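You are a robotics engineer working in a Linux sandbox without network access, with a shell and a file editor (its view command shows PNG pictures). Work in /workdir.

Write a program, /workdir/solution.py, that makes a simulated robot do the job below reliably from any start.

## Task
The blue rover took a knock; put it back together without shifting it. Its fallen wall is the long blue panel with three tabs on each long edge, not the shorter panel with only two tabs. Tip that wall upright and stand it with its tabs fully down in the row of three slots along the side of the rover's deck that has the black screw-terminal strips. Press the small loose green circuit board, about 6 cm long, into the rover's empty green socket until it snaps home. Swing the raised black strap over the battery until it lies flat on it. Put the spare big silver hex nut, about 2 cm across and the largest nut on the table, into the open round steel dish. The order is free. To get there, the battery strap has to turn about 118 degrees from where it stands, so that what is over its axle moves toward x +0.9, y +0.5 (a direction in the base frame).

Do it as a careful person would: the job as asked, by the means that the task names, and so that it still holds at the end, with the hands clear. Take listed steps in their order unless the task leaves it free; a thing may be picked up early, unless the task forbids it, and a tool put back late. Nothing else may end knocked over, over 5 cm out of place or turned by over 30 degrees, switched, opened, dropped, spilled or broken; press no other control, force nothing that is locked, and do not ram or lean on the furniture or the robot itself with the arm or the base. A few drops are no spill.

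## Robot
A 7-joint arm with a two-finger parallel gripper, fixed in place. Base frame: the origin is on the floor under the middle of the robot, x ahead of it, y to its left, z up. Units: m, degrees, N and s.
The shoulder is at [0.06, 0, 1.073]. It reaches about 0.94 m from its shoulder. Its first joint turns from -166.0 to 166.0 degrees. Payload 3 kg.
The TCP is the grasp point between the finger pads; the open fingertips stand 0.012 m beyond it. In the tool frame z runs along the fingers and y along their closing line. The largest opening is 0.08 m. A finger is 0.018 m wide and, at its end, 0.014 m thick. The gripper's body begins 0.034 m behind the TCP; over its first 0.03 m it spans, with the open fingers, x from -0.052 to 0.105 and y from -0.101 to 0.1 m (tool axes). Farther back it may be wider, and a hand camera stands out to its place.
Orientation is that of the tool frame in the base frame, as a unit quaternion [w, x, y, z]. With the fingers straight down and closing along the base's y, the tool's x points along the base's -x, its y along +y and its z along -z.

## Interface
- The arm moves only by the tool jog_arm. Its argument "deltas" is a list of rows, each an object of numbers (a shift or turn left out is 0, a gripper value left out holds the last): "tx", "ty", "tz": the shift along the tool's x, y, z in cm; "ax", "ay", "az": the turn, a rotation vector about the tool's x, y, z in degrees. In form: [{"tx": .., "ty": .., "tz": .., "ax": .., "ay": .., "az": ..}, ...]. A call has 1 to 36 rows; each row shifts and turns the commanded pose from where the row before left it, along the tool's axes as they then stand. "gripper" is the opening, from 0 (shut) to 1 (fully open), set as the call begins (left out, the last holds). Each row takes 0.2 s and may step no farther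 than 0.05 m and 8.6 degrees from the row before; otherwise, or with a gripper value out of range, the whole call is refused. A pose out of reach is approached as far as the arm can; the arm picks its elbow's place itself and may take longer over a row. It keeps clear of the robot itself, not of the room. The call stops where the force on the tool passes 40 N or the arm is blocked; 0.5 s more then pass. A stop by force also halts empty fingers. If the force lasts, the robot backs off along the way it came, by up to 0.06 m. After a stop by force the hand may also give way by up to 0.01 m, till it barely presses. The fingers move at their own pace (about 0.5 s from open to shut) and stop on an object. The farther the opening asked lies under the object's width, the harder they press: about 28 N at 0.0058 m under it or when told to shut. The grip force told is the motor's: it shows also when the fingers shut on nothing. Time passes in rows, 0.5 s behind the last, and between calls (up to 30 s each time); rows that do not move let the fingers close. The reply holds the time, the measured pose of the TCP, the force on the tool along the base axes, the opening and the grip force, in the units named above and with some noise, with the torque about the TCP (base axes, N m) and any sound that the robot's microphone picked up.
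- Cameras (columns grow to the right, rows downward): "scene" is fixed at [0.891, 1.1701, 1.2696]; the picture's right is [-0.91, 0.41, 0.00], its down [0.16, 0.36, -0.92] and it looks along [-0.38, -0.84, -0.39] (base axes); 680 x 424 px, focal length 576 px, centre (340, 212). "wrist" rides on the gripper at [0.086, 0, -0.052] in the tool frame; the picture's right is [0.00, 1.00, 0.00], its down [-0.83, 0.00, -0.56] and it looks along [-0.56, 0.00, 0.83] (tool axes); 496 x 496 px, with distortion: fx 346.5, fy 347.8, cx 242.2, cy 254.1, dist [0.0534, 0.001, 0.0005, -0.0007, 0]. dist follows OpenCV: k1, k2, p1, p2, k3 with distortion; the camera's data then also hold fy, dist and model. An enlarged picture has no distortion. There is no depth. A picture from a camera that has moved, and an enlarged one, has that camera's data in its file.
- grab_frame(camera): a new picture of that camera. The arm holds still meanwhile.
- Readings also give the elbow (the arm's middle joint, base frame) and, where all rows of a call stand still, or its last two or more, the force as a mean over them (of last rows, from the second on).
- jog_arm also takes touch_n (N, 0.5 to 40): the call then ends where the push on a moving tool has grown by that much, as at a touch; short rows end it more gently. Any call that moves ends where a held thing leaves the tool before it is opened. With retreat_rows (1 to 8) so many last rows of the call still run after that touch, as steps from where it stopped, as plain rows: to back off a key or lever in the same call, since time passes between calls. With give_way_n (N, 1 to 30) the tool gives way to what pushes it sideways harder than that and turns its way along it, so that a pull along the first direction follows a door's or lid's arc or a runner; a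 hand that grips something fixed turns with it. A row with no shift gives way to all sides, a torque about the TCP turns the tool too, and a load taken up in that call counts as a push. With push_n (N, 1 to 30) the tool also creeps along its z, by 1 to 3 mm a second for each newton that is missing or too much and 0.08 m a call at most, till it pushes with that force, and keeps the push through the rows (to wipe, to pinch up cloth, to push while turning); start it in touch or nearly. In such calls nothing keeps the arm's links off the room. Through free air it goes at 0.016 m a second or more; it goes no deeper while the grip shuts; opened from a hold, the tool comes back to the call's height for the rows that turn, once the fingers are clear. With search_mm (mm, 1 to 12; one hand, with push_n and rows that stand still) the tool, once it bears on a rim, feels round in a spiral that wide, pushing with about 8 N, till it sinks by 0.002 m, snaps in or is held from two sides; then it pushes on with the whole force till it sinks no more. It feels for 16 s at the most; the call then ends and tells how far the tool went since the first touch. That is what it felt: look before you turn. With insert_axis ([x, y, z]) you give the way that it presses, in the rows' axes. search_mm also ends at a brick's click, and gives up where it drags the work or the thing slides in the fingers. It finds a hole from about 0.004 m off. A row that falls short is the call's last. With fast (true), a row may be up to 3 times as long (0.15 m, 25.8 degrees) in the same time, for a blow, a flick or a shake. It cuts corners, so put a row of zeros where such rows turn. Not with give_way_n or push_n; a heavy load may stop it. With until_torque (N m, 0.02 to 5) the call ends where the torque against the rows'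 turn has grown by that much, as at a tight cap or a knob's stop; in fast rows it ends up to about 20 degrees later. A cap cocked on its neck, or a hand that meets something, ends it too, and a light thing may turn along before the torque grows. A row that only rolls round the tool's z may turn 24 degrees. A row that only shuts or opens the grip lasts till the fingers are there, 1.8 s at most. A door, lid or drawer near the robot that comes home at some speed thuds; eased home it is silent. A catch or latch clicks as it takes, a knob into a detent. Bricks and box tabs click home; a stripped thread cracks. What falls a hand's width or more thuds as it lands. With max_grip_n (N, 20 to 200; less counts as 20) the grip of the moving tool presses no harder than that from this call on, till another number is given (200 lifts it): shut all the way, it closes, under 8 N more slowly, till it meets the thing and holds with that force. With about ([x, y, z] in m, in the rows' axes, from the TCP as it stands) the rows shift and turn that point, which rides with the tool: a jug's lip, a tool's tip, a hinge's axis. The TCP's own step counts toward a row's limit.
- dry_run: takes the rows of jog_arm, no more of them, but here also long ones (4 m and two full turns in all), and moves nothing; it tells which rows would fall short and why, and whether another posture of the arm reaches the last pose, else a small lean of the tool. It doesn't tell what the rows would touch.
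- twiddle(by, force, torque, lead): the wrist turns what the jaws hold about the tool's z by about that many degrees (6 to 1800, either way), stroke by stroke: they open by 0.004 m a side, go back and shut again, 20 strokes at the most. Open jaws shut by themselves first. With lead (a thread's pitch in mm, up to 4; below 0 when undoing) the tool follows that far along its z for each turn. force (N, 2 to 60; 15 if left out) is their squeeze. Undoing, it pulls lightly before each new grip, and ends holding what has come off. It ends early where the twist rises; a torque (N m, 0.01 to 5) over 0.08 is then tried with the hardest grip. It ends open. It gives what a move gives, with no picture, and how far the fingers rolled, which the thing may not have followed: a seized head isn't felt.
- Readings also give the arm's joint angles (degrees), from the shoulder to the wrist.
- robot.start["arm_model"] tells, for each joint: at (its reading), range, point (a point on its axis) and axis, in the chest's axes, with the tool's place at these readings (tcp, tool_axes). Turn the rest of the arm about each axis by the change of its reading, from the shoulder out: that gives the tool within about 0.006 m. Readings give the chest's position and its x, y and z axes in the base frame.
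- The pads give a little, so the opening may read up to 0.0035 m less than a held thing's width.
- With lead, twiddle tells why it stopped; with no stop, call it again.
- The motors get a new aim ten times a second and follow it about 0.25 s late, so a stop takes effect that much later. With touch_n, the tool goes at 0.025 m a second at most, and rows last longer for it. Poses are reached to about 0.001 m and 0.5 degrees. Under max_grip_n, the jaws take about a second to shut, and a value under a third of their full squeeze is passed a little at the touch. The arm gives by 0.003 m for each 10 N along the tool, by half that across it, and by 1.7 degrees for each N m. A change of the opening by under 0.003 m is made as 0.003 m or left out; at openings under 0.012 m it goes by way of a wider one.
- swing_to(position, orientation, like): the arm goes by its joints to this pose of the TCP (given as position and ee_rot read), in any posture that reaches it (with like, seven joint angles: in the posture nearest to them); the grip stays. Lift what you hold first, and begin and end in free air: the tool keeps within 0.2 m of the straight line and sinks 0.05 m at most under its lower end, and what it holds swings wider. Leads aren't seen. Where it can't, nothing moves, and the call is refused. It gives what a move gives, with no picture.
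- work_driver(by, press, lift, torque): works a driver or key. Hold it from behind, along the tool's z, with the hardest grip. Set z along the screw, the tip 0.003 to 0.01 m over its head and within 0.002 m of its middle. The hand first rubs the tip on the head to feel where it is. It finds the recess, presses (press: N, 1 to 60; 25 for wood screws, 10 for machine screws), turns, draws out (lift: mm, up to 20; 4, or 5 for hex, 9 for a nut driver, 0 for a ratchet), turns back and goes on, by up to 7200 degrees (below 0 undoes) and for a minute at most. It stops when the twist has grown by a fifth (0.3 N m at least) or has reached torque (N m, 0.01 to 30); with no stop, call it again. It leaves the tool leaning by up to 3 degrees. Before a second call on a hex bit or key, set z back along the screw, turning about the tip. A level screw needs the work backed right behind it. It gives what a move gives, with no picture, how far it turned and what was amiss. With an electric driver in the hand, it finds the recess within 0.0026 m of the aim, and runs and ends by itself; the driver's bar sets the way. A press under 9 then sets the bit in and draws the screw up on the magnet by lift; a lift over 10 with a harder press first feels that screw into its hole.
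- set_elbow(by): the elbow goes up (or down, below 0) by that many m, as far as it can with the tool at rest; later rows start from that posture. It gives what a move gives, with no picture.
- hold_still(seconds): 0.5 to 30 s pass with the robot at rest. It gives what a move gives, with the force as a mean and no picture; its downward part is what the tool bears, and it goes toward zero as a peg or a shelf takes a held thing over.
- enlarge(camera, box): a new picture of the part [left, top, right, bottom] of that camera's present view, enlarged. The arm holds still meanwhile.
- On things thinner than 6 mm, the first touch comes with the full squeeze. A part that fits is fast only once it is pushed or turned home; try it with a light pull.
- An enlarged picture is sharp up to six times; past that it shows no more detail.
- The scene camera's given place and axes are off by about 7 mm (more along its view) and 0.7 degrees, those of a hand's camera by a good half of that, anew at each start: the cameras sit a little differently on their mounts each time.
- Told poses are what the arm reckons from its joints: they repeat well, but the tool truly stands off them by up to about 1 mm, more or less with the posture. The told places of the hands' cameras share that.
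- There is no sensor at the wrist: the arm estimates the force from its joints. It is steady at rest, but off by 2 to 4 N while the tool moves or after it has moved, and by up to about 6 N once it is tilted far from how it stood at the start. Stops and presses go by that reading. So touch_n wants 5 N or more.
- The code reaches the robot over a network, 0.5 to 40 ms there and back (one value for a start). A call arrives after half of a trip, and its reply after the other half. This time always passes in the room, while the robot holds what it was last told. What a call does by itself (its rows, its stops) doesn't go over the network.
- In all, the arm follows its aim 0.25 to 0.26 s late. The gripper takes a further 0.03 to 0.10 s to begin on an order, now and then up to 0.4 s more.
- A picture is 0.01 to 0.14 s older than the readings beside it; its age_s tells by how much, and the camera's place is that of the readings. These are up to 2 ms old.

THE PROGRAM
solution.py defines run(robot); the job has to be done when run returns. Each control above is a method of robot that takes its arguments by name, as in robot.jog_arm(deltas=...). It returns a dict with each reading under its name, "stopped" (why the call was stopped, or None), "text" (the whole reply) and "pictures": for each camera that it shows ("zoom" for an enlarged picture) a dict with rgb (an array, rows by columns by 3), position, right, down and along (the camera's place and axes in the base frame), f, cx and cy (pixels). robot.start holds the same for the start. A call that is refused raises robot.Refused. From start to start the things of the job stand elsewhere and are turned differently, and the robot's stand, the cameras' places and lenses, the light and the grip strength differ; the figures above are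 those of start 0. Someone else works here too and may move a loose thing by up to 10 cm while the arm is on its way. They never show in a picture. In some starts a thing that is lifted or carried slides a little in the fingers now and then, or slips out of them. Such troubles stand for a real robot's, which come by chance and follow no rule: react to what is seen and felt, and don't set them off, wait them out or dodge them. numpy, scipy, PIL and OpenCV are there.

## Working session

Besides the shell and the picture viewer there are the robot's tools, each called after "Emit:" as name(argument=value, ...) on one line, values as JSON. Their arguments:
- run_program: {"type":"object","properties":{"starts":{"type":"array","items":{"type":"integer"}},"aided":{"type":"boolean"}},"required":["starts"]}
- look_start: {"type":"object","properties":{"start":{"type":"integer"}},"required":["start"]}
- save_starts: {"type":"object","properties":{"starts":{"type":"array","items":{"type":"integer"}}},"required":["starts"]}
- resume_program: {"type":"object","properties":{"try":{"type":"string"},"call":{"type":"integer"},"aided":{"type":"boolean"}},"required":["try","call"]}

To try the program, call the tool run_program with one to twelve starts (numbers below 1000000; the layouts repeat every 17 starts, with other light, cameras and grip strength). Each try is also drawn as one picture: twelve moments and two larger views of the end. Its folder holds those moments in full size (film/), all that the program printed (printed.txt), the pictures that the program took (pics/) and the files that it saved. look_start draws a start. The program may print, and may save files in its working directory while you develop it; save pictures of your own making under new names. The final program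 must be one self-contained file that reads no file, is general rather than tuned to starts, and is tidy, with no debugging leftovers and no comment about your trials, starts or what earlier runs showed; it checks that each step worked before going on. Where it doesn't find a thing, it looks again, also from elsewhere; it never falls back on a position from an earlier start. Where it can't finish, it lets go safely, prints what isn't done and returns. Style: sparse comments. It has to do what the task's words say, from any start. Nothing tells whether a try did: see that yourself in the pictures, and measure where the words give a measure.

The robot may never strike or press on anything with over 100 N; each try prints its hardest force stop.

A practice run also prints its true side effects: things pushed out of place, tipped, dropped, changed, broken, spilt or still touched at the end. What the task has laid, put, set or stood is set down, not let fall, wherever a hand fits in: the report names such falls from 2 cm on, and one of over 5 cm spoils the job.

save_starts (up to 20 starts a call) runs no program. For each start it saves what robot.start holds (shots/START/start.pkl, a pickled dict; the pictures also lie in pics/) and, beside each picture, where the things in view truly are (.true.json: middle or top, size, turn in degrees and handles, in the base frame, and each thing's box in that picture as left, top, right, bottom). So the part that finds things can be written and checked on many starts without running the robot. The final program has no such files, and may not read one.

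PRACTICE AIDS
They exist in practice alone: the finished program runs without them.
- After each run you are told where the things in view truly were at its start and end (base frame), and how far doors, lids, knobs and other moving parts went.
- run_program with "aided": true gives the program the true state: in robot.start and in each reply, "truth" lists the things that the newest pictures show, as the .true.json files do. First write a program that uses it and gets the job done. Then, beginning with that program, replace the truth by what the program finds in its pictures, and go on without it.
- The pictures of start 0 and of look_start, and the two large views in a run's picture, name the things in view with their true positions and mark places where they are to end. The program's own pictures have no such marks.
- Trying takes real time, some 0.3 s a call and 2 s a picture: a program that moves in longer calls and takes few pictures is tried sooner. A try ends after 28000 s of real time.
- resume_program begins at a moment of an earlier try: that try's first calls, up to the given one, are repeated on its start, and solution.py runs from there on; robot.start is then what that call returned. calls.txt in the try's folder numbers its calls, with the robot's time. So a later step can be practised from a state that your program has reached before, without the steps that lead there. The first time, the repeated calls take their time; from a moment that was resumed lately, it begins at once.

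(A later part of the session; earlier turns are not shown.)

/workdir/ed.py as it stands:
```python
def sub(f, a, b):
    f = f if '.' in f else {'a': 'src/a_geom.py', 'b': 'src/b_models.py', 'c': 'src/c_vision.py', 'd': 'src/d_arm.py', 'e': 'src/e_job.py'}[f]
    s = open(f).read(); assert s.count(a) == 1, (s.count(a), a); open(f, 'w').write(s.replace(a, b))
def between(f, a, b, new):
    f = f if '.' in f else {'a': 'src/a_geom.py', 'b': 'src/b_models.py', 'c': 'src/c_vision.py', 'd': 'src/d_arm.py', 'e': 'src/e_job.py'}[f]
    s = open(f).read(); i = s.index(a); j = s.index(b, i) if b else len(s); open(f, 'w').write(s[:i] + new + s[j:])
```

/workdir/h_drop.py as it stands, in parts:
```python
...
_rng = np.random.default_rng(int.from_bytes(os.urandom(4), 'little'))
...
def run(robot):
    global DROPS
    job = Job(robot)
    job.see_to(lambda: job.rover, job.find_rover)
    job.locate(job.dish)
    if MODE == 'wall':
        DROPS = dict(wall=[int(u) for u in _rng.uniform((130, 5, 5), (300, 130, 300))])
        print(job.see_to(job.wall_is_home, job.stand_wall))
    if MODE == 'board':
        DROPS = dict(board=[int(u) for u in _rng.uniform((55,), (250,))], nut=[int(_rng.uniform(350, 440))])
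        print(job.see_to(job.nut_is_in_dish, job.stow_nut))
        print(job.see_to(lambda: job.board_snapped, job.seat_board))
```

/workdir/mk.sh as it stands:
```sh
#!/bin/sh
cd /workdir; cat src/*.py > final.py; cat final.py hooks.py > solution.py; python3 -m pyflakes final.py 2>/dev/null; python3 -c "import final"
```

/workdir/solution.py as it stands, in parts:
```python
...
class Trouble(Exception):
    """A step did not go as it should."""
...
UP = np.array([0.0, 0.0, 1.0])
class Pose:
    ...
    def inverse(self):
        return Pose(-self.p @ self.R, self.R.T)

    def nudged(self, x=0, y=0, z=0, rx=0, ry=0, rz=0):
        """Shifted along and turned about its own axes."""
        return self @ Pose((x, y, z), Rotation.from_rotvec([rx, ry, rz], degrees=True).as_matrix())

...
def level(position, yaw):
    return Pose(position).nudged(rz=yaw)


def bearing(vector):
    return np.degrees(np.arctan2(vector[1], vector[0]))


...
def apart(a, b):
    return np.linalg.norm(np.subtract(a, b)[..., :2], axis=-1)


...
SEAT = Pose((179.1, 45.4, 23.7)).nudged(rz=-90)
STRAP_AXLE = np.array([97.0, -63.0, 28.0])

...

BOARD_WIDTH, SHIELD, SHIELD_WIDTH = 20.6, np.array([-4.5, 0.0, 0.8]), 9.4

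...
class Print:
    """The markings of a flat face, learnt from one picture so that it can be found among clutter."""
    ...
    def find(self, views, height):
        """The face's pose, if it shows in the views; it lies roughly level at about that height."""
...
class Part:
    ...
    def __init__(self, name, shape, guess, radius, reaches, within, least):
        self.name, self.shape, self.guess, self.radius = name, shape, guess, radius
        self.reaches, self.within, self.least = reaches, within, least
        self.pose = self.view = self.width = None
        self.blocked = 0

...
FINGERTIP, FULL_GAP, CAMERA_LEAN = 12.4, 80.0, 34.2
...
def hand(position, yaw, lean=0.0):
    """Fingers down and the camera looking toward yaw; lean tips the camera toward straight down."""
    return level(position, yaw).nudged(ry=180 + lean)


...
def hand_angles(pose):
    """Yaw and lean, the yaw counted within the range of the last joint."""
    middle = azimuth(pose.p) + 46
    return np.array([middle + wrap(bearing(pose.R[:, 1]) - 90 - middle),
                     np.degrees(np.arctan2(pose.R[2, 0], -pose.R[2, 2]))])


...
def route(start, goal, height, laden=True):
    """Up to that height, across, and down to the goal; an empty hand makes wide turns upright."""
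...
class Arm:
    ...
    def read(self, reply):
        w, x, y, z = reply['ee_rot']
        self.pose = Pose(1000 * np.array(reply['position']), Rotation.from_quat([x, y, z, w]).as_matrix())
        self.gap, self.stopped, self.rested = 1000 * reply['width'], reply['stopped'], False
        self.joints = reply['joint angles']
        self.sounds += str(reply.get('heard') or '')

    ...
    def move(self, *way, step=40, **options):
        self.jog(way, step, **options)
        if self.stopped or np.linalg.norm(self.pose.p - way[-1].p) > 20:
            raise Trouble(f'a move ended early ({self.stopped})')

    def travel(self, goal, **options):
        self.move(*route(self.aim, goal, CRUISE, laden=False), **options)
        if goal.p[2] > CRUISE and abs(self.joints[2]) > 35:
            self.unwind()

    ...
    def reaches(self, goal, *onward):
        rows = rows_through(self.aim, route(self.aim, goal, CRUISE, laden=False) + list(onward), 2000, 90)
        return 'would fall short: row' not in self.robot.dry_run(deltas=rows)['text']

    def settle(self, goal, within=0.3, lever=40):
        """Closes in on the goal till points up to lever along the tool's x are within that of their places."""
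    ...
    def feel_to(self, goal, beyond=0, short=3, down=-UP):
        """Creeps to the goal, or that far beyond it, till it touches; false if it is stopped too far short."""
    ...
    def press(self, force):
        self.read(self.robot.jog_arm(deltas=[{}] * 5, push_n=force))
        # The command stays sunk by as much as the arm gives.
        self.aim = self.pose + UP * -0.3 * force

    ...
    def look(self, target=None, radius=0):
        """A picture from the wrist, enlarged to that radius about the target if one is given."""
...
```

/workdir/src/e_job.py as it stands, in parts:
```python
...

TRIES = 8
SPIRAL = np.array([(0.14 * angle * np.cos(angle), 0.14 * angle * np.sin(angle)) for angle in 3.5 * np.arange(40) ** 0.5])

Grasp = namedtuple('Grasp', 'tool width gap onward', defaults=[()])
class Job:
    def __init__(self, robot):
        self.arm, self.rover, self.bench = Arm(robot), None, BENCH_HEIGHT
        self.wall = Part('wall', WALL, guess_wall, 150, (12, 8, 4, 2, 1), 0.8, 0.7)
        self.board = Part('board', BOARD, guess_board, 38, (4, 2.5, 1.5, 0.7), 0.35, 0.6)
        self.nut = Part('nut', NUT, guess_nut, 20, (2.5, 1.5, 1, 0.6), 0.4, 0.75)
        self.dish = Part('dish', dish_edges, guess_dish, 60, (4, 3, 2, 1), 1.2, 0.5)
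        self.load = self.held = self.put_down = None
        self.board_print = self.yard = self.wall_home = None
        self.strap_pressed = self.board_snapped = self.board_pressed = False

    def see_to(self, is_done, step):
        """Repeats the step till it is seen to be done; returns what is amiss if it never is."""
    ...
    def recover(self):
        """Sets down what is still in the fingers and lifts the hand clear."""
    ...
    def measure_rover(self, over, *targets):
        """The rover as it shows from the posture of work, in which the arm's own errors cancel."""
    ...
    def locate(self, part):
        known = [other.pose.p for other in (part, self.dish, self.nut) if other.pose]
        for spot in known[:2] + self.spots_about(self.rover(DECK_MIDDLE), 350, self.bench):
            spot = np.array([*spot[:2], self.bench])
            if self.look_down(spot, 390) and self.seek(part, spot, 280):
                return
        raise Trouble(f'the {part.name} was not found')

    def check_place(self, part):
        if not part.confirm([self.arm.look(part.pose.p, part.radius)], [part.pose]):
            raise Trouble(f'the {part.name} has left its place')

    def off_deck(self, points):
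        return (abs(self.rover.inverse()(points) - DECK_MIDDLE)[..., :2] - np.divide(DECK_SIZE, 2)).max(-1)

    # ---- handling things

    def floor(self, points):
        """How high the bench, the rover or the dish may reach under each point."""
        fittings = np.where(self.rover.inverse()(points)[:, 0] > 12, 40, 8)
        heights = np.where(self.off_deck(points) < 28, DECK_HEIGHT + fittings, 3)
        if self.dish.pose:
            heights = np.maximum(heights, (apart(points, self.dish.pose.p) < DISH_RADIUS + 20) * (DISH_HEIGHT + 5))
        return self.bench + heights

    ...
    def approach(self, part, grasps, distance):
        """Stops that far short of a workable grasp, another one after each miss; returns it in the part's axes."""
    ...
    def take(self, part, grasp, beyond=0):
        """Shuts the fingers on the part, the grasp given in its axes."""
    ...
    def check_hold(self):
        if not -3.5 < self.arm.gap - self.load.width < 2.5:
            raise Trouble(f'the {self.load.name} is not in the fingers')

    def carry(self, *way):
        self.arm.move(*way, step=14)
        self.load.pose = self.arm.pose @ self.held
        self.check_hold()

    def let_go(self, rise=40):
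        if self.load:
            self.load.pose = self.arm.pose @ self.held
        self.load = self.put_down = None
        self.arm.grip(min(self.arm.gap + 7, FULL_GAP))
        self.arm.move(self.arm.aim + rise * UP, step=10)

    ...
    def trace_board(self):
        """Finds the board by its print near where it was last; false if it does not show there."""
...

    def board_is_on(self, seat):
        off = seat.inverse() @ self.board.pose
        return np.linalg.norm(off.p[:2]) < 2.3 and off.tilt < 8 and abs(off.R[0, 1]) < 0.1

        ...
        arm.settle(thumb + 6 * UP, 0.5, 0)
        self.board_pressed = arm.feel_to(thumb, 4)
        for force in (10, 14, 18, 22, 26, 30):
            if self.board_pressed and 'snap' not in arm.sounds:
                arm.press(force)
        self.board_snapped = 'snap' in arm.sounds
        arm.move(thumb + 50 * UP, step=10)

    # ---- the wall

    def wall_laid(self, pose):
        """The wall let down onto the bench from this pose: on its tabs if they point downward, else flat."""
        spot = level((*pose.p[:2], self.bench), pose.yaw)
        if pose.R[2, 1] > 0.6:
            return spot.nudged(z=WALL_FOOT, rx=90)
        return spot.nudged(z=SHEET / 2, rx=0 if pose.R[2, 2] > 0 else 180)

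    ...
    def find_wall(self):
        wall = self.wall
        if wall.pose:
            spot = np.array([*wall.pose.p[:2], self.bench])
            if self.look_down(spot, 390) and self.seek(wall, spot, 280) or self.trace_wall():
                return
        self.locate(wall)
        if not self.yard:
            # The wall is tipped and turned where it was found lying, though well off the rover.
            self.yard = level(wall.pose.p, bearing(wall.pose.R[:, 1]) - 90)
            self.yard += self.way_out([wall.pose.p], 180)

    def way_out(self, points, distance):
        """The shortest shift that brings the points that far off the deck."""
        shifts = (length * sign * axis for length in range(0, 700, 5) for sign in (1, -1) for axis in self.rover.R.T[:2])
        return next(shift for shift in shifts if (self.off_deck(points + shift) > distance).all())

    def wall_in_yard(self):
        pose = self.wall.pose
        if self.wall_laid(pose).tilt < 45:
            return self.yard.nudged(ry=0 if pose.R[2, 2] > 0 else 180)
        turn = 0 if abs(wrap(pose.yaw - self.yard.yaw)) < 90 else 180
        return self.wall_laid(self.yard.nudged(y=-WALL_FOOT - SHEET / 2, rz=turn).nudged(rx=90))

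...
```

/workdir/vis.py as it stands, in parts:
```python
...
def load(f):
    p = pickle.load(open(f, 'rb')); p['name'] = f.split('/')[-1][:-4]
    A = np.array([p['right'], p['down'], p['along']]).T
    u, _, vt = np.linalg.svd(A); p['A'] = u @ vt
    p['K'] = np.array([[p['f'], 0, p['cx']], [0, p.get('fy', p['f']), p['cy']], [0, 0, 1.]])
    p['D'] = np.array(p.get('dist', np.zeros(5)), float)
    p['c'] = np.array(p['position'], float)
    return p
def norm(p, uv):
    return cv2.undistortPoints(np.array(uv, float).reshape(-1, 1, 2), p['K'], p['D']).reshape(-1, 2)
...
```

View /workdir/v/m.png

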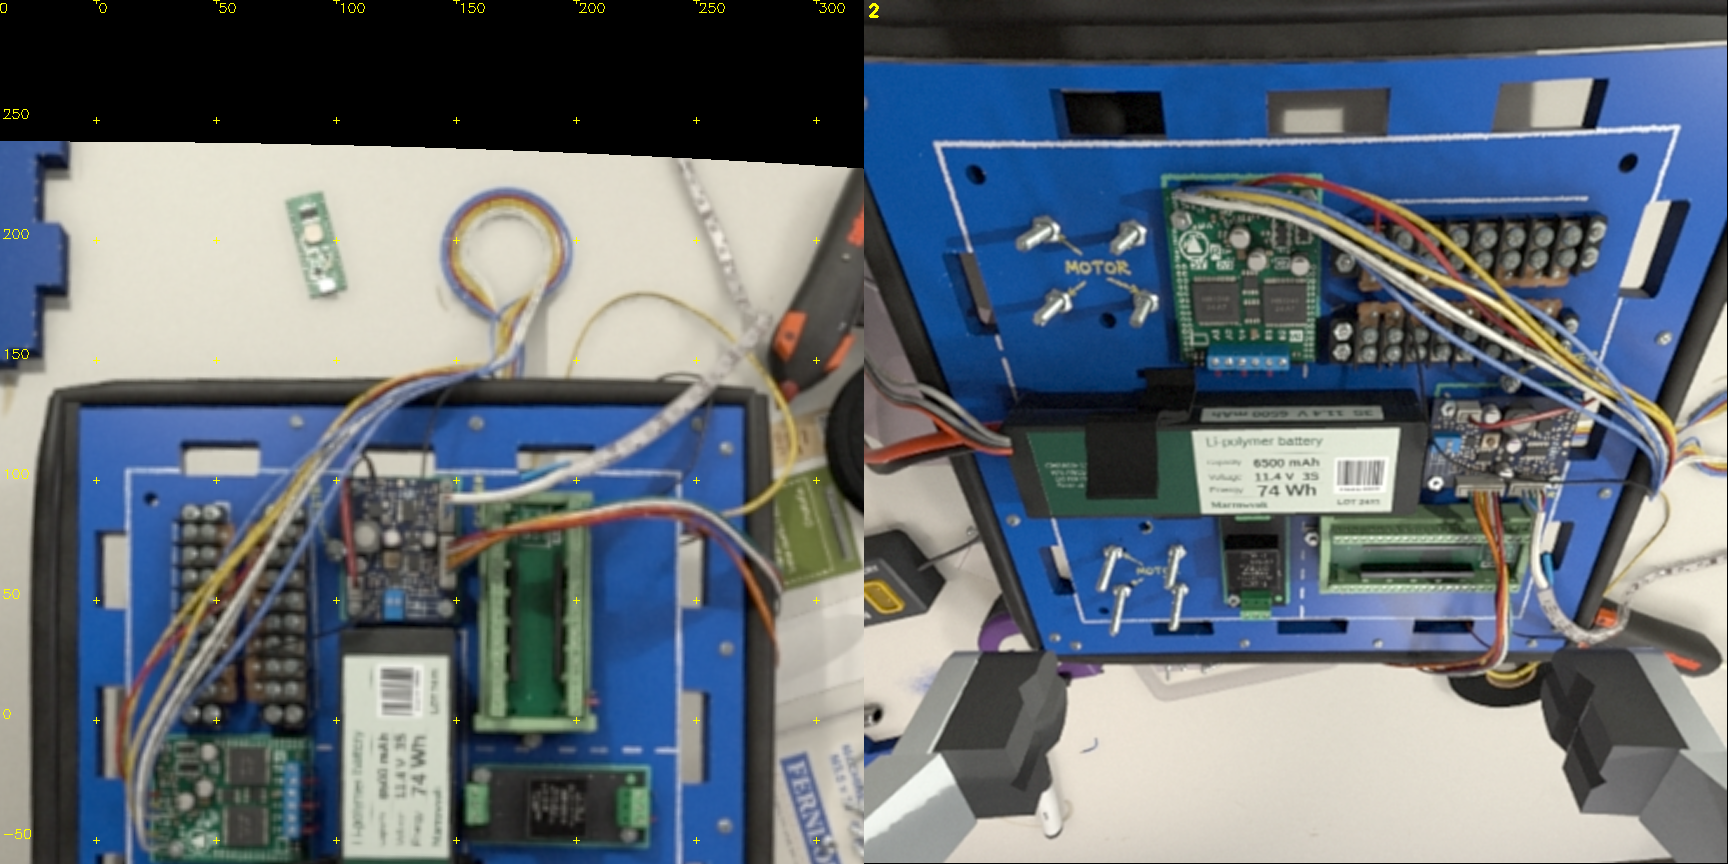

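```bash
cd /workdir; cp -r src old/src_v4; cat ed.py; cat > t.py <<'E'
from ed import *
sub('c', "self.pose = self.view = self.width = None", "self.pose = self.view = self.width = self.yard = None")
sub('e', "self.board_print = self.yard = self.wall_home = None", "self.board_print = self.wall_home = None")
s = open('src/e_job.py').read()
s = s.replace("if not self.yard:", "if not wall.yard:").replace("self.yard = level(wall", "wall.yard = level(wall").replace("self.yard += self.way_out", "wall.yard += self.way_out")
s = s.replace("""        pose = self.wall.pose
        if self.wall_laid(pose).tilt < 45:""", """        pose, yard = self.wall.pose, self.wall.yard
        if self.wall_laid(pose).tilt < 45:""").replace("self.yard.", "yard.")
open('src/e_job.py', 'w').write(s)
wo = '''    def way_out(self, points, distance):
        """The shortest shift that brings the points that far off the deck."""
        shifts = (length * sign * axis for length in range(0, 700, 5) for sign in (1, -1) for axis in self.rover.R.T[:2])
        return next(shift for shift in shifts if (self.off_deck(points + shift) > distance).all())

'''
sub('e', wo, '')
sub('e', "    # ---- handling things\n", wo + "    # ---- handling things\n")
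between('e', "    def board_is_on(self, seat):", "    # ---- the wall", '''    def find_board(self):
        """Its print tells which face is up; on the open bench its outline tells its place more closely."""
        board = self.board
        traced = self.board_print and self.trace_board()
        if traced and (board.pose.p[2] > self.bench + 4 or self.off_deck(board.pose.p) < HAND_ROOM):
            return
        self.locate(board)
        if not self.board_print:
            self.board_print = Print(board.view, board.pose, 1.2, (25, 9.5))
            board.yard = board.pose + self.way_out([board.pose.p], HAND_ROOM + 20)
        elif not self.board_print.find([board.view], self.bench):
            board.pose = board.pose.nudged(rx=180)

    def board_is_on(self, seat):
        off = seat.inverse() @ self.board.pose
        return np.linalg.norm(off.p[:2]) < 2.3 and off.tilt < 8 and abs(off.R[0, 1]) < 0.1

    def drag_board(self):
        """Slides it out from beside the deck under the shut fingertips."""
        arm, board = self.arm, self.board
        yaw = bearing(-self.way_out([board.pose.p], HAND_ROOM))
        tools = [hand(board.pose((x, 0, 0)) + 3 * UP, yaw, lean).nudged(x=0.3 * lean, z=0.15 * lean - FINGERTIP)
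                 for x in (0, 20, -20) for lean in (0, -20)]
        tool = board.pose @ self.approach(board, [Grasp(tool, 0, 0) for tool in tools], 40)
        if not arm.feel_to(tool, 6, 6):
            raise Trouble('something is in the way at the board')
        arm.move(arm.aim + (board.yard.p - board.pose.p) * [1, 1, 0], step=8, push_n=8)
        board.pose = board.yard
        arm.move(arm.aim + 40 * UP, step=10)

    def flip_board(self):
        """Takes it by one end, swings the other through under the fingers and lays it over on that."""
        arm, board = self.arm, self.board
        spot = level((*board.pose.p[:2], self.bench), board.pose.yaw)
        foot = level(board.yard.p + self.way_out([board.yard.p], 160), self.rover.yaw + 180)
        arc = [foot.nudged(ry=angle) @ hand((0, 0, 46), 0, 100 - 2.1 * angle).nudged(z=-FINGERTIP)
               for angle in range(15, 90, 10)]
        raised = foot @ hand((0, 0, 85), 0)
        tools = [spot.nudged(rz=turn) @ hand((-19, 0, 0), 0, -20).nudged(z=-FINGERTIP - 3) for turn in (0, 180)]
        grasps = [Grasp(tool, BOARD_WIDTH, 31, [*route(tool, raised, raised.p[2]), arc[0] + 20 * UP, *arc])
                  for tool in tools]
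        self.take(board, self.approach(board, grasps, 45))
        self.put_down = None
        self.carry(*route(arm.aim, raised, raised.p[2]), arc[0] + 20 * UP)
        arm.move(*arc, step=4, turn=4)
        self.let_go()

    def level_board(self):
        """Takes it by its edges from where it lies aslant and lays it on the battery."""
        arm, board = self.arm, self.board
        pose, goal, grasps = board.pose, self.rover @ BATTERY_TOP, []
        for turn, axis, width in ((0, pose.R[:, 1], BOARD_WIDTH), (90, pose.R[:, 0], BOARD_LENGTH)):
            for side in (0, 180):
                tool = hand(pose.p + UP * (FINGERTIP - 2 - width / 2 * abs(axis[2])), bearing(axis) + 90 + side)
                place = goal @ level(pose.p, pose.yaw).inverse() @ tool
                grasps.append((abs(axis[2]) + turn / 400, Grasp(tool, width, width + 9, route(tool, place, 0))))
        grasp = self.approach(board, [grasp for _, grasp in sorted(grasps, key=lambda pair: pair[0])], 35)
        self.take(board, grasp)
        place = self.put_down = goal @ level(board.pose.p, board.pose.yaw).inverse() @ arm.pose
        self.carry(*route(arm.aim, place + 25 * UP, place.p[2] + 35))
        arm.feel_to(place, 6, 25)
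        self.let_go()

    def lay_board(self, seat):
        arm, board = self.arm, self.board
        if board.pose.p[2] < self.bench + 4:
            tools = [hand((*board.pose.p[:2], self.bench + FINGERTIP), board.pose.yaw + turn) for turn in (0, 180)]
            grasp = self.approach(board, [Grasp(tool, BOARD_WIDTH, 31) for tool in tools], 45)
            self.check_place(board)
        else:
            tools = [board.pose @ hand(SHIELD + FINGERTIP * UP, turn) for turn in (0, 180, 90, -90)]
            tools.sort(key=lambda tool: abs(tool.R[2, 1]) // 0.1)
            grasp = self.approach(board, [Grasp(tool, SHIELD_WIDTH, 16) for tool in tools], 30)
            arm.settle(board.pose @ grasp.nudged(z=-10), 0.5, 0)
        self.take(board, grasp, 3.5)
        place = seat @ self.held.inverse()
        place = hand(place.p, hand_angles(place)[0])
        height = place.p[2] + (22 if apart(arm.pose.p, place.p) > 20 else 4)
        self.carry(*route(arm.aim + 4 * UP, place + 6 * UP, height))
        arm.settle(place + 6 * UP, 0.35, 25)
        self.check_hold()
        arm.feel_to(place, 3)
        self.let_go(25)
        if not (self.trace_board() and self.board_is_on(seat)):
            raise Trouble('the board lies beside its seat')

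    def seat_board(self):
        arm, board = self.arm, self.board
        arm.sounds = ''
        seat = self.measure_rover(SEAT.p + 65 * UP, SEAT.p) @ SEAT
        thumb = hand(seat.p + UP * (FINGERTIP + 2.5), hand_angles(arm.aim)[0])
        self.find_board()
        if board.pose.p[2] < self.bench + 30 and self.off_deck(board.pose.p) < HAND_ROOM:
            return self.drag_board()
        if board.pose.R[2, 2] < 0:
            return self.flip_board()
        if board.pose.tilt > 15:
            return self.level_board()
        if self.board_pressed or not self.board_is_on(seat):
            self.board_pressed = False
            self.lay_board(seat)
        arm.travel(thumb + 20 * UP, gripper=0.0)
        arm.settle(thumb + 6 * UP, 0.5, 0)
        self.board_pressed = arm.feel_to(thumb, 4)
        for force in (10, 14, 18, 22, 26, 30):
            if self.board_pressed and 'snap' not in arm.sounds:
                arm.press(force)
        self.board_snapped = 'snap' in arm.sounds
        arm.move(thumb + 50 * UP, step=10)

''')
sub('e', "TRIES = 8\n", "TRIES, HAND_ROOM = 8, 100\n")
sub('b', "BOARD_WIDTH, SHIELD, SHIELD_WIDTH = 20.6, np", "BOARD_LENGTH, BOARD_WIDTH, SHIELD, SHIELD_WIDTH = 53.0, 20.6, np")
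sub('b', "STRAP_AXLE =", "BATTERY_TOP = Pose((122.5, 0, 28.2)).nudged(rz=-90)\nSTRAP_AXLE =")
E
python3 t.py; ./mk.sh; grep -n "# ---- the wall" src/e_job.py
python3 - <<'E'
s=open('/workdir/h_drop.py').read()
s=s.replace("""        print(job.see_to(job.nut_is_in_dish, job.stow_nut))
        print(job.see_to(lambda: job.board_snapped, job.seat_board))""","""        print(job.see_to(lambda: job.board_snapped, job.seat_board))
    if MODE == 'flip':
        DROPS = {}
        job.see_to(job.nut_is_in_dish, job.stow_nut)
        job.find_board()
        try: job.flip_board()
        except Trouble as t: job.recover()
        print(job.see_to(lambda: job.board_snapped, job.seat_board))
for _n in ('drag_board', 'flip_board', 'level_board', 'lay_board'):
    def _w(self, *a, f=getattr(Job, _n), n=_n):
        w = self.rover.inverse() @ self.board.pose
        print(n, w.p.round(1), 'z', w.R[:, 2]); return f(self, *a)
    setattr(Job, _n, _w)
""").replace("uniform((55,), (250,))], nut=[int(_rng.uniform(350, 440))])", "uniform((55,), (200,))])\n        job.see_to(job.strap_is_flat, job.shut_strap)")
open('/workdir/h_drop.py','w').write(s)
E
cat h_drop.py >> solution.py; echo "MODE='flip'" >> solution.py
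```

```text
def sub(f, a, b):
    f = f if '.' in f else {'a': 'src/a_geom.py', 'b': 'src/b_models.py', 'c': 'src/c_vision.py', 'd': 'src/d_arm.py', 'e': 'src/e_job.py'}[f]
    s = open(f).read(); assert s.count(a) == 1, (s.count(a), a); open(f, 'w').write(s.replace(a, b))
def between(f, a, b, new):
    f = f if '.' in f else {'a': 'src/a_geom.py', 'b': 'src/b_models.py', 'c': 'src/c_vision.py', 'd': 'src/d_arm.py', 'e': 'src/e_job.py'}[f]
    s = open(f).read(); i = s.index(a); j = s.index(b, i) if b else len(s); open(f, 'w').write(s[:i] + new + s[j:])
384:    # ---- the wall
```

```bash
cd /workdir; cat > t.py <<'E'
from ed import *
sub('e', """hand((0, 0, 46), 0, 100 - 2.1 * angle).nudged(z=-FINGERTIP)
               for angle in range(15, 90, 10)]""", """hand((0, 0, 43), 0, 79 - 1.5 * angle).nudged(z=-FINGERTIP)
               for angle in range(6, 80, 8)]""")
sub('e', "arm.move(*arc, step=4, turn=4)", "arm.move(*arc, step=4)")
E
python3 t.py; ./mk.sh; cat h_drop.py >> solution.py; echo "MODE='flip'" >> solution.py
```

```text
(no output)
```

Emit:
run_program(starts=[1,7], aided=true)

```text
start 1: the program ran to its end; ended at 422 s after 450 calls; force stops 0; side effects: module tipped; picture: runs/034_start1/film.png
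truly, at the start (base frame, m): slotted wall panel middle [0.269, 0.518, 0.746], turned -60.0 degrees; far deck slots top [0.508, 0.282, 0.812], turned 120.0 degrees; rover chassis middle [0.574, 0.429, 0.805], turned 120.0 degrees; battery strap middle [0.61, 0.269, 0.88], turned to 120.0 degrees (shut -3.0, open 170.0); nut middle [0.403, 0.615, 0.744], turned 135.0 degrees; steel parts dish middle [0.332, 0.709, 0.752], turned 137.0 degrees; motor nut middle [0.573, 0.241, 0.827], turned 120.0 degrees; motor nut middle [0.595, 0.254, 0.827], turned 120.0 degrees; motor nut middle [0.587, 0.214, 0.827], turned 120.0 degrees; rover battery middle [0.636, 0.307, 0.839], turned 120.0 degrees; motor nut middle [0.611, 0.226, 0.827], turned 120.0 degrees
truly, at the end (base frame, m): slotted wall panel middle [0.269, 0.518, 0.746], turned -60.0 degrees; far deck slots top [0.508, 0.282, 0.812], turned 120.0 degrees; rover chassis middle [0.574, 0.429, 0.805], turned 120.0 degrees; battery strap middle [0.61, 0.269, 0.88], turned to 120.0 degrees (shut -3.0, open 170.0); nut middle [0.331, 0.709, 0.751], turned 135.0 degrees; steel parts dish middle [0.332, 0.709, 0.752], turned 138.0 degrees; battery return lead middle [0.746, 0.166, 0.796]; battery power lead middle [0.737, 0.16, 0.799]; main switch middle [0.916, 0.152, 0.774], slid to 0.0 (shut 0.0, open 0.01); balance wire middle [0.701, 0.16, 0.798]; balance wire middle [0.698, 0.158, 0.798]; start button middle [0.774, 0.013, 0.788], slid to -0.0 (shut 0.0, open 0.002); balance wire middle [0.696, 0.157, 0.799]; balance wire middle [0.693, 0.156, 0.798]; motor nut middle [0.724, 0.289, 0.827], turned 120.0 degrees; charger mode switch middle [0.804, -0.016, 0.789], slid to 0.0 (shut 0.0, open 0.01)
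truly, parts that move: battery strap turns from -3 (shut) to 170 (open) degrees: 120 at the start, 120 to 120 on the way, 120 at the end; drive wheel turns from 0 (shut) to 360 (open) degrees: 0 at the start, 0 to 0 on the way, 0 at the end; test button slides from 0 (shut) to 1 (open) mm: -0 at the start, -0 to -0 on the way, -0 at the end; brass wool slides from 0 (shut) to 11 (open) mm: -0 at the start, -0 to -0 on the way, -0 at the end; work lamp switch slides from 0 (shut) to 8 (open) mm: 8 at the start, 8 to 8 on the way, 8 at the end; reverse switch slides from 0 (shut) to 3 (open) mm: 0 at the start, 0 to 0 on the way, 0 at the end; light switch slides from 0 (shut) to 3 (open) mm: 0 at the start, 0 to 0 on the way, 0 at the end; glue gun switch slides from 0 (shut) to 8 (open) mm: 0 at the start, 0 to 0 on the way, 0 at the end
flip_board [ 80.2 258.9 -84.2] z [0. 0. 1.]
T: there is no way to the board [ 42. 495. 221.]
 board True [ 79.2 259.  -83.7] z [ 0. -0.  1.] true (array([ 79.3, 257.5, -83.1]), 104, 0)
lay_board [ 78.9 259.  -84.2] z [0. 0. 1.]
T: a move ended early (stopped in row 22: the held thing left the tool; t [142. 123.  57.]
 board False [142.3 122.9  44.9] z [ 0. -0.  1.] true (array([108.7, 216.9, -83.1]), -107, 179)
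drag_board [110.6 216.3 -84.2] z [ 0. -0. -1.]
 board False [ 80.2 258.9 -84.2] z [0. 0. 1.] true (array([ 88.8, 246. , -83.1]), -101, 179)
flip_board [ 89.7 246.8 -84.2] z [ 0. -0. -1.]
T: a move ended early (stopped in row 30: the held thing left the tool; t [ 64. 297. -19.]
 board False [ 80.1 297.5 -40.7] z [0.99 0.   0.11] true (array([157.7, 327.3, -83.1]), 141, 179)
T: the board was not found [ 218. -308.  222.]
 board False [ 80.1 297.5 -40.7] z [0.99 0.   0.11] true (array([157.7, 327.3, -83.1]), 141, 179)
T: the board was not found [ 218. -309.  222.]
 board False [ 80.1 297.5 -40.7] z [0.99 0.   0.11] true (array([157.7, 327.3, -83.1]), 141, 179)
T: the board was not found [ 218. -309.  222.]
 board False [ 80.1 297.5 -40.7] z [0.99 0.   0.11] true (array([157.7, 327.3, -83.1]), 141, 179)
T: the board was not found [ 218. -309.  221.]
 board False [ 80.1 297.5 -40.7] z [0.99 0.   0.11] true (array([157.7, 327.3, -83.1]), 141, 179)
T: the board was not found [ 220. -309.  222.]
the board was not found

start 7: the program ran to its end; ended at 156 s after 135 calls; force stops 0; side effects: none; picture: runs/034_start7/film.png
truly, at the start (base frame, m): slotted wall panel middle [0.198, 0.447, 0.746], turned -60.0 degrees; far deck slots top [0.438, 0.211, 0.812], turned 120.0 degrees; rover chassis middle [0.504, 0.358, 0.805], turned 120.0 degrees; battery strap middle [0.54, 0.198, 0.88], turned to 120.0 degrees (shut -3.0, open 170.0); nut middle [0.332, 0.544, 0.744], turned 135.0 degrees; steel parts dish middle [0.238, 0.606, 0.752], turned -43.0 degrees; motor nut middle [0.503, 0.17, 0.827], turned 120.0 degrees; motor nut middle [0.517, 0.143, 0.827], turned 120.0 degrees; motor nut middle [0.524, 0.183, 0.827], turned 120.0 degrees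; motor nut middle [0.54, 0.155, 0.827], turned 120.0 degrees; rover battery middle [0.565, 0.236, 0.839], turned 120.0 degrees; drive wheel middle [0.484, 0.142, 0.778], turned to 0.0 degrees (shut 0.0, open 360.0); caster nut middle [0.482, 0.326, 0.827], turned 120.0 degrees; balance wire middle [0.622, 0.085, 0.798]; motor nut middle [0.637, 0.245, 0.827], turned 120.0 degrees; balance wire middle [0.625, 0.086, 0.799]
truly, at the end (base frame, m): slotted wall panel middle [0.198, 0.447, 0.746], turned -60.0 degrees; rover chassis middle [0.504, 0.358, 0.805], turned 120.0 degrees; battery strap middle [0.54, 0.198, 0.88], turned to 120.1 degrees (shut -3.0, open 170.0); nut middle [0.24, 0.606, 0.751], turned 135.0 degrees; steel parts dish middle [0.238, 0.606, 0.752], turned -43.0 degrees; controller module middle [0.57, 0.341, 0.849], turned 120.0 degrees; reverse switch middle [0.517, 0.319, 0.837], slid to 0.0 (shut 0.0, open 0.003); caster nut middle [0.531, 0.354, 0.827], turned 120.0 degrees; light switch middle [0.514, 0.317, 0.837], slid to 0.0 (shut 0.0, open 0.003); test button middle [0.506, 0.333, 0.835], slid to -0.0 (shut 0.0, open 0.001); caster nut middle [0.482, 0.326, 0.827], turned 120.0 degrees; rover battery middle [0.565, 0.236, 0.839], turned 120.0 degrees; motor nut middle [0.661, 0.258, 0.827], turned 120.0 degrees; timber stand middle [0.559, 0.251, 0.776], turned 120.0 degrees; motor nut middle [0.677, 0.232, 0.827], turned 120.0 degrees; motor nut middle [0.524, 0.183, 0.827], turned 120.0 degrees
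truly, parts that move: battery strap turns from -3 (shut) to 170 (open) degrees: 120 at the start, 120 to 120.1 on the way, 120.1 at the end; drive wheel turns from 0 (shut) to 360 (open) degrees: 0 at the start, 0 to 0 on the way, 0 at the end; test button slides from 0 (shut) to 1 (open) mm: -0 at the start, -0 to -0 on the way, -0 at the end; work lamp switch slides from 0 (shut) to 8 (open) mm: 8 at the start, 8 to 8 on the way, 8 at the end; brass wool slides from 0 (shut) to 11 (open) mm: -0 at the start, -0 to -0 on the way, -0 at the end; reverse switch slides from 0 (shut) to 3 (open) mm: 0 at the start, 0 to 0 on the way, 0 at the end; light switch slides from 0 (shut) to 3 (open) mm: 0 at the start, 0 to 0 on the way, 0 at the end; glue gun trigger slides from 0 (shut) to 8 (open) mm: -0 at the start, -0 to -0 on the way, -0 at the end
flip_board [ 78.5 258.9 -84.2] z [0. 0. 1.]
T: there is no way to the board [ -0. 477. 210.]
T: a move ended early (stopped in row 3: the arm was blocked; the command [  1. 473. 242.]
 board True [ 77.7 259.  -83.6] z [ 0.01 -0.01  1.  ] true (array([ 78.4, 258.5, -82.9]), 105, 0)
lay_board [ 77.7 258.6 -84.2] z [0. 0. 1.]
 board True [179.   45.6  23.4] z [-0.   -0.01  1.  ] true (array([179.7,  45.3,  25.1]), 90, 0)
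None
```

```bash
cd /workdir; grep -n -B3 -A3 "blocked" runs/034_start7/trace.txt; tail -n +1 runs/034_start7/joints.txt | sed -n 8,22p; grep -n -A25 "left the tool" runs/034_start1/trace.txt | sed -n 1,75p | cut -c1-170
```

```text
27-   fit board v19 0.90 <[374.9  474.39 740.7 ] z[0. 0. 1.] yaw-45.01>
28-v19 locate board <[374.9  474.39 740.7 ] z[0. 0. 1.] yaw-45.01> rel [ 78.47 258.92 -84.2 ]
29-v19 grip (80.00) at [ 197.   623.2 1035. ] j69,20 F[-2.2  1.4  0.4] gap 79.8 
30:  !! None stopped in row 3: the arm was blocked; the commanded pose is now the measured one at [ 199.5  620.2 1067. ] j69,21 F[-1.7  0.   0.2] gap 79.8 row 3: the arm was blocked; the co
31:measure_rover([179.1  45.4  88.7], [179.1  45.4  23.7]) RAISED Trouble('a move ended early (stopped in row 3: the arm was blocked; the commanded pose is now the measured one)')
32:seat_board() RAISED Trouble('a move ended early (stopped in row 3: the arm was blocked; the commanded pose is now the measured one)')
33-v19 grip (80.00) at [ 199.6  620.2 1067. ] j69,21 F[-1.8  0.1  0.2] gap 79.8 
34:  !! None stopped in row 3: the arm was blocked (hand on something outside); the commanded pose is now the measured one at [ 200.8  618.3 1068.5] j69,21 F[-0.4 -0.5 -0.7] gap 79.8 row 3: the arm was blocked (hand o
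35-   fit rover v20 0.87 <[437.66 210.96 824.63] z[0. 0. 1.] yaw30.39>
36-v21 measure_rover <[-0.2  -0.21 -0.26] z[0. 0. 1.] yaw0.10>
37-v24 trace_board True <[-213.57 -101.39 -107.26] z[0.01 0.01 1.  ] yaw14.63>
v6 r525 az69 z1036 rel[131.  34.] j[  17  -15   56  141  -31   30 -102] elbow[   6   55 1390]
unwound [16.8, -14.6, 55.8, 140.7, -31.1, 30.2, -101.6] [52.2, -8.4, 21.1, 139.2, -44.6, 35.4, -92.4]
v8 r606 az77 z1035 rel[132.  34.] j[ 56   6  26 124 -50  40 -92] elbow[  90  108 1380]
v13 r608 az63 z798 rel[12.  0.] j[ 54  35   9 113  -9  33  -6] elbow[ 194  208 1285]
v14 r632 az74 z788 rel[1. 0.] j[ 64  39  10 107 -10  34   6] elbow[ 162  242 1267]
v15 r639 az77 z1035 rel[86. 34.] j[ 70  23  20  95 -42  78 -60] elbow[ 102  194 1332]
v20 r612 az34 z914 rel[-94.  -0.] j[ 43  22  -9 113   5  45  90] elbow[ 213  123 1334]
v22 r565 az52 z975 rel[-86.  34.] j[ 38  14   5 116  36  64  56] elbow[ 180  103 1358]
v24 r566 az62 z972 rel[-96.  10.] j[ 52  10   8 122  12  48  86] elbow[ 133  112 1371]
v25 r565 az52 z1035 rel[-86.  34.] j[ 39  10   4 113  35  70  60] elbow[ 162   88 1370]
v27 r568 az56 z797 rel[-102.    0.] j[ 55  30   2 122  -2  28 103] elbow[ 190  187 1306]
v28 r614 az34 z866 rel[-94.  -0.] j[ 39  27  -5 113   4  40  91] elbow[ 234  131 1317]
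v28 r609 az30 z984 rel[-86.  34.] j[ 22  20  -1 106  37  67  58] elbow[ 234   68 1341]
v30 r607 az35 z990 rel[-91.  10.] j[ 35  15  -2 111  13  55  81] elbow[ 194   88 1356]
v31 r613 az34 z882 rel[-93.   0.] j[ 38  25  -4 114   3  41  91] elbow[ 229  123 1324]
39:  !! None stopped in row 22: the held thing left the tool; the commanded pose is now the measured one at [568.8 460.3 882.1] j47,-5 F[-0.3  1.3 -1.2] gap 0.0 row 22: t
40:seat_board() RAISED Trouble('a move ended early (stopped in row 22: the held thing left the tool; the commanded pose is now the measured one)')
41-v27 grip (0) at [568.6 460.3 881.8] j47,-5 F[-0.6  1.2 -0.4] gap 0.0 
42-v27 grip (7.00) at [568.6 460.3 881.9] j47,-5 F[-0.5  1.2 -0.4] gap 5.9 
43-   fit rover v28 0.89 <[508.57 282.2  825.1 ] z[0. 0. 1.] yaw30.57>
44-v29 measure_rover <[ 0.05  0.22 -0.03] z[0. 0. 1.] yaw0.00>
45-v38 trace_board False <[-77.49 -36.79  21.2 ] z[0. 0. 1.] yaw5.50>
46-   fit board v40 0.55 <[491.52 524.44 740.93] z[0. 0. 1.] yaw103.96>
47-   fit board v42 0.62 <[493.88 524.42 740.93] z[0. 0. 1.] yaw103.74>
48-v42 locate board <[493.88 524.42 740.93] z[0. 0. 1.] yaw103.74> rel [110.58 216.26 -84.2 ]
49-v42 feel_to True err [ 2.3  -0.69  0.71] [ 0.03  0.09 -0.07] at [492.5 525.4 759. ] j77,-28 F[ 1.1 -0.1  0.1] gap 0.0 row 32: the force on the tool chan
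50-v42 seat_board () -> None
51-   fit rover v43 0.88 <[508.42 282.1  824.9 ] z[0. 0. 1.] yaw30.53>
52-v44 measure_rover <[-0.12  0.21 -0.23] z[0. 0. 1.] yaw-0.03>
53-v53 trace_board False <[-213.46  -98.94 -107.9 ] z[0. 0. 1.] yaw14.75>
54-   fit board v55 0.62 <[460.41 540.11 740.93] z[0. 0. 1.] yaw110.60>
55-v55 locate board <[460.41 540.11 740.93] z[0. 0. 1.] yaw110.60> rel [ 89.73 246.79 -84.2 ]
56-v55 feel_to True err [-0.77  0.69  0.28] [ 0.1  -0.1   0.06] at [452.8 562.3 754.6] j87,-40 F[0.3 0.6 1.8] gap 30.7 
57-v55 grip (0) at [452.8 562.5 754.6] j87,-40 F[0.5 0.9 2.5] gap 19.1 
58-v55 take (board) -> None
59:  !! None stopped in row 30: the held thing left the tool; the commanded pose is now the measured one at [412.4 570.6 806.4] j94,-30 F[-1.4  0.8 -1.9] gap 0.0 row 30: 
60:seat_board() RAISED Trouble('a move ended early (stopped in row 30: the held thing left the tool; the commanded pose is now the measured one)')
61-v55 grip (7.00) at [412.3 570.6 806.4] j94,-30 F[-1.3  0.8 -1.9] gap 5.9 
62-   fit rover v56 0.87 <[508.32 282.21 825.01] z[0. 0. 1.] yaw30.53>
63-v57 measure_rover <[-0.15  0.36 -0.12] z[0. 0. 1.] yaw-0.04>
64-v66 trace_board False <[-252.13  -99.05  -64.45] z[-0.    0.99  0.11] yaw-90.29>
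65-   fit board v68 0.53 <[477.63 646.02 740.93] z[0. 0. 1.] yaw172.54>
66-   fit board v70 0.54 <[478.05 645.27 740.93] z[0. 0. 1.] yaw172.34>
67-   fit board v71 0.36 <[458.85 928.13 740.93] z[0. 0. 1.] yaw-126.86>
68-   fit board v72 0.11 <[287.67 916.3  740.93] z[0. 0. 1.] yaw-128.04>
69-   fit board v74 0.53 <[479.05 646.63 740.93] z[0. 0. 1.] yaw-7.39>
70-   fit board v76 0.57 <[477.38 644.75 740.93] z[0. 0. 1.] yaw172.09>
71-   fit board v77 0.17 <[444.09 921.38 740.93] z[0. 0. 1.] yaw8.37>
72-unwound [38.0, -0.9, -38.9, 135.3, -27.2, 12.6, -146.2] [0.6, -0.7, -1.4, 135.4, -25.8, 12.4, -147.2] None err [-0.1  -0.3   0.05] [0. 0. 0.]
73-   fit board v79 0.07 <[782.42  25.22 740.93] z[0. 0. 1.] yaw94.58>
74-   fit board v81 0.08 <[742.34  -1.14 740.93] z[0. 0. 1.] yaw-170.77>
75-locate(board) RAISED Trouble('the board was not found')
76-seat_board() RAISED Trouble('the board was not found')
77-v81 grip (80.00) at [ 853.1  127.2 1047. ] j4,6 F[ 0.7  1.  -0.8] gap 79.9 
78-   fit rover v82 0.88 <[508.26 282.16 824.8 ] z[0. 0. 1.] yaw30.49>
79-v83 measure_rover <[-0.23  0.35 -0.33] z[0. 0. 1.] yaw-0.07>
80-v92 trace_board False <[-252.13  -99.05  -64.45] z[-0.    0.99  0.11] yaw-90.29>
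81-   fit board v94 0.53 <[477.74 646.19 740.93] z[0. 0. 1.] yaw172.65>
82-   fit board v96 0.54 <[478.26 645.42 740.93] z[0. 0. 1.] yaw172.46>
83-   fit board v97 0.40 <[462.2  933.28 740.93] z[0. 0. 1.] yaw-126.74>
84-   fit board v98 0.11 <[290.29 920.   740.93] z[0. 0. 1.] yaw50.53>
85-   fit board v100 0.52 <[478.87 645.76 740.93] z[0. 0. 1.] yaw172.63>
```

View /workdir/runs/034_start7/film.png

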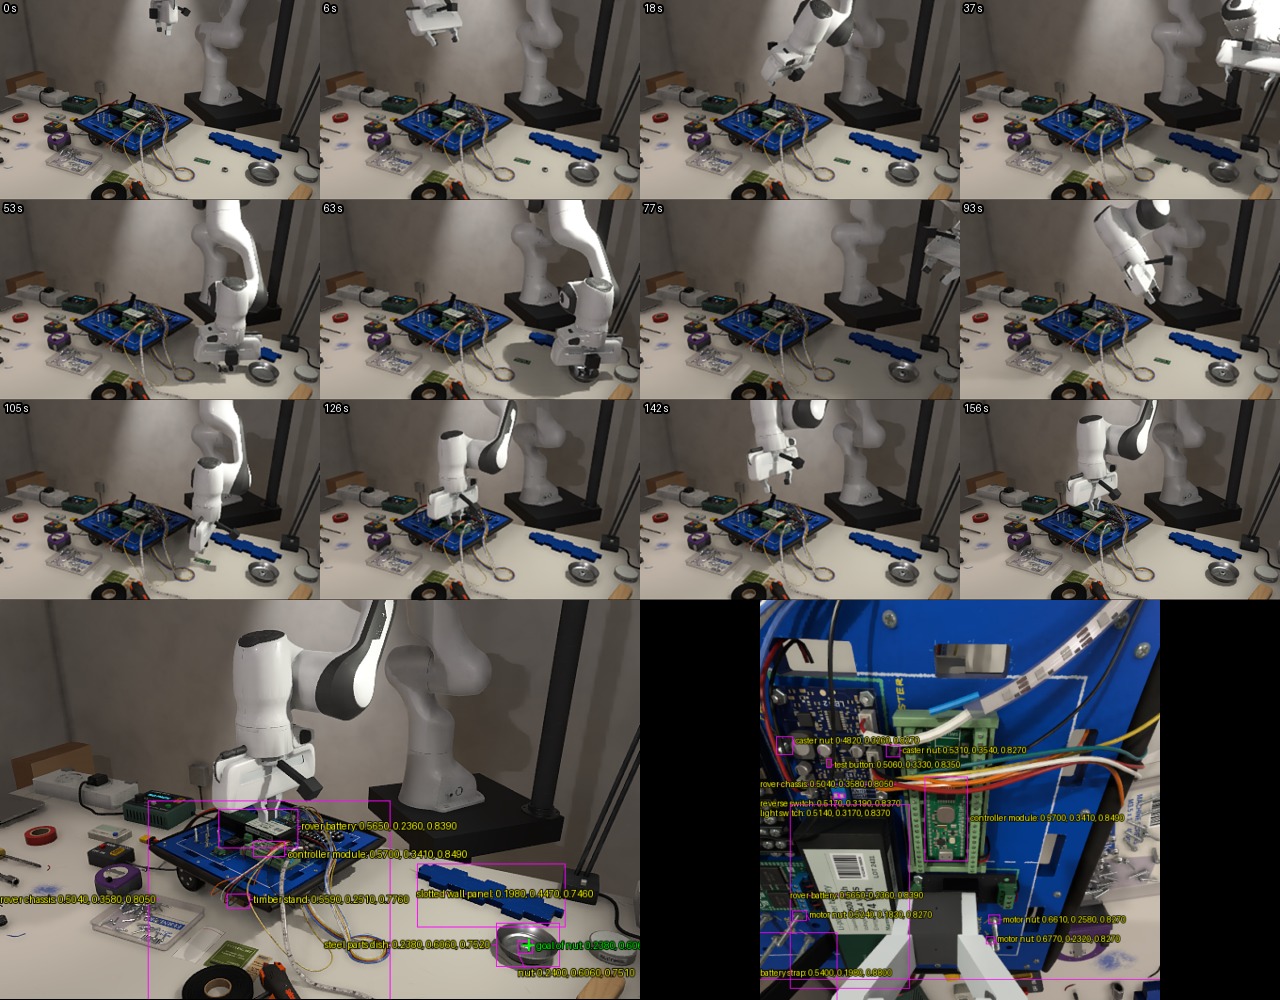

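```bash
cd /workdir; ls runs/034_start7/film; python3 -c "
import cv2,glob,numpy as np
f=sorted(glob.glob('runs/034_start7/film/*'))
ims=[cv2.imread(f[i]) for i in (0,3,6,5)]
ims=[(255*(i/255)**0.6).astype(np.uint8) for i in ims]
print([i.shape for i in ims])
cv2.imwrite('v/m.png',np.vstack([np.hstack(ims[:2]),np.hstack(ims[2:])]))"; python3 -c "
import json,glob
for f in sorted(glob.glob('/workdir/shots/*/pics/*scene.true.json'))[:3]:
    d=json.load(open(f)); d=d if isinstance(d,list) else d.get('things',d)
    print(f,[ (t['name'],t.get('centre'),t.get('size')) for t in d if 'lamp' in t['name']])
"; grep -n "" runs/034_start7/calls.txt | sed -n 55,68p | cut -c1-200
```

```text
00_0s.png
01_6s.png
02_18s.png
03_37s.png
04_53s.png
05_63s.png
06_77s.png
07_93s.png
08_105s.png
09_126s.png
10_142s.png
11_156s.png
[(400, 640, 3), (400, 640, 3), (400, 640, 3), (400, 640, 3)]
/workdir/shots/0/pics/000_scene.true.json [('work lamp switch', [0.113, 0.585, 0.774], None), ('work lamp cord', [0.077, 0.701, 0.754], None)]
/workdir/shots/1/pics/000_scene.true.json []
/workdir/shots/10/pics/000_scene.true.json [('work lamp switch', [0.078, 0.55, 0.774], None), ('work lamp plug', [-0.037, 0.677, 0.782], [0.036, 0.04, 0.043]), ('work lamp cord', [0.041, 0.665, 0.754], None)]
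55:55 64.2 s jog_arm
56:56 65.6 s jog_arm
57:57 65.6 s dry_run
58:58 70.7 s jog_arm
59:59 71.8 s hold_still
60:60 71.8 s grab_frame
61:61 71.9 s enlarge
62:62 71.9 s enlarge
63:63 72.0 s dry_run
64:64 72.8 s jog_arm
65:65 73.8 s hold_still
66:66 73.8 s grab_frame
67:67 74.3 s enlarge
68:68 75.1 s jog_arm
```

View /workdir/v/m.png

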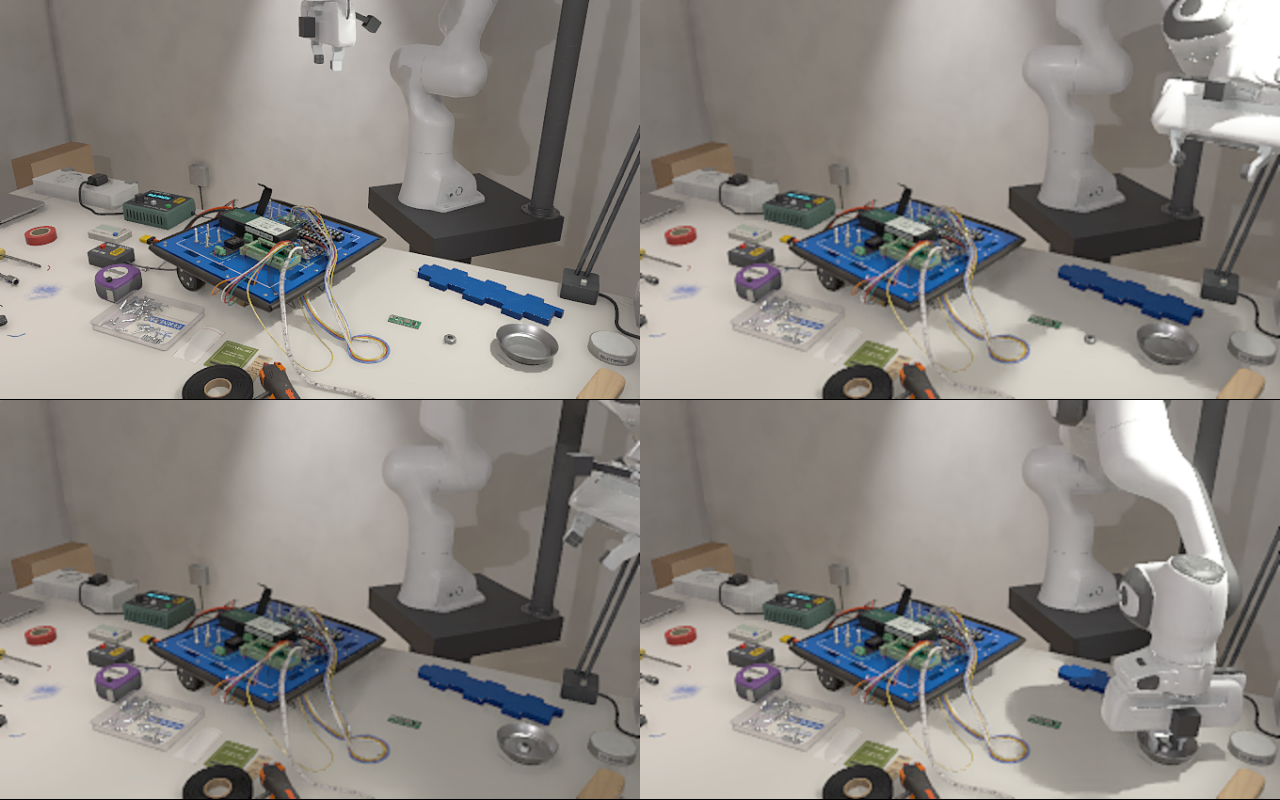

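```bash
cd /workdir; ./mk.sh; cat >> solution.py <<'E'

def run(robot):
    arm = Arm(robot)
    arm.move(arm.aim + (250, -100, 0))
    for p, yaw, lean in (((450, 330, 1150), 125, -56), ((550, 500, 1200), 150, -62), ((330, 300, 1250), 105, -62), ((600, 300, 1300), 135, -56)):
        g = hand(p, yaw, lean)
        print(arm.reaches(g))
        try: arm.travel(g, gripper=1.0)
        except Trouble as t: print(t)
        arm.look()
E
```

```text
(no output)
```

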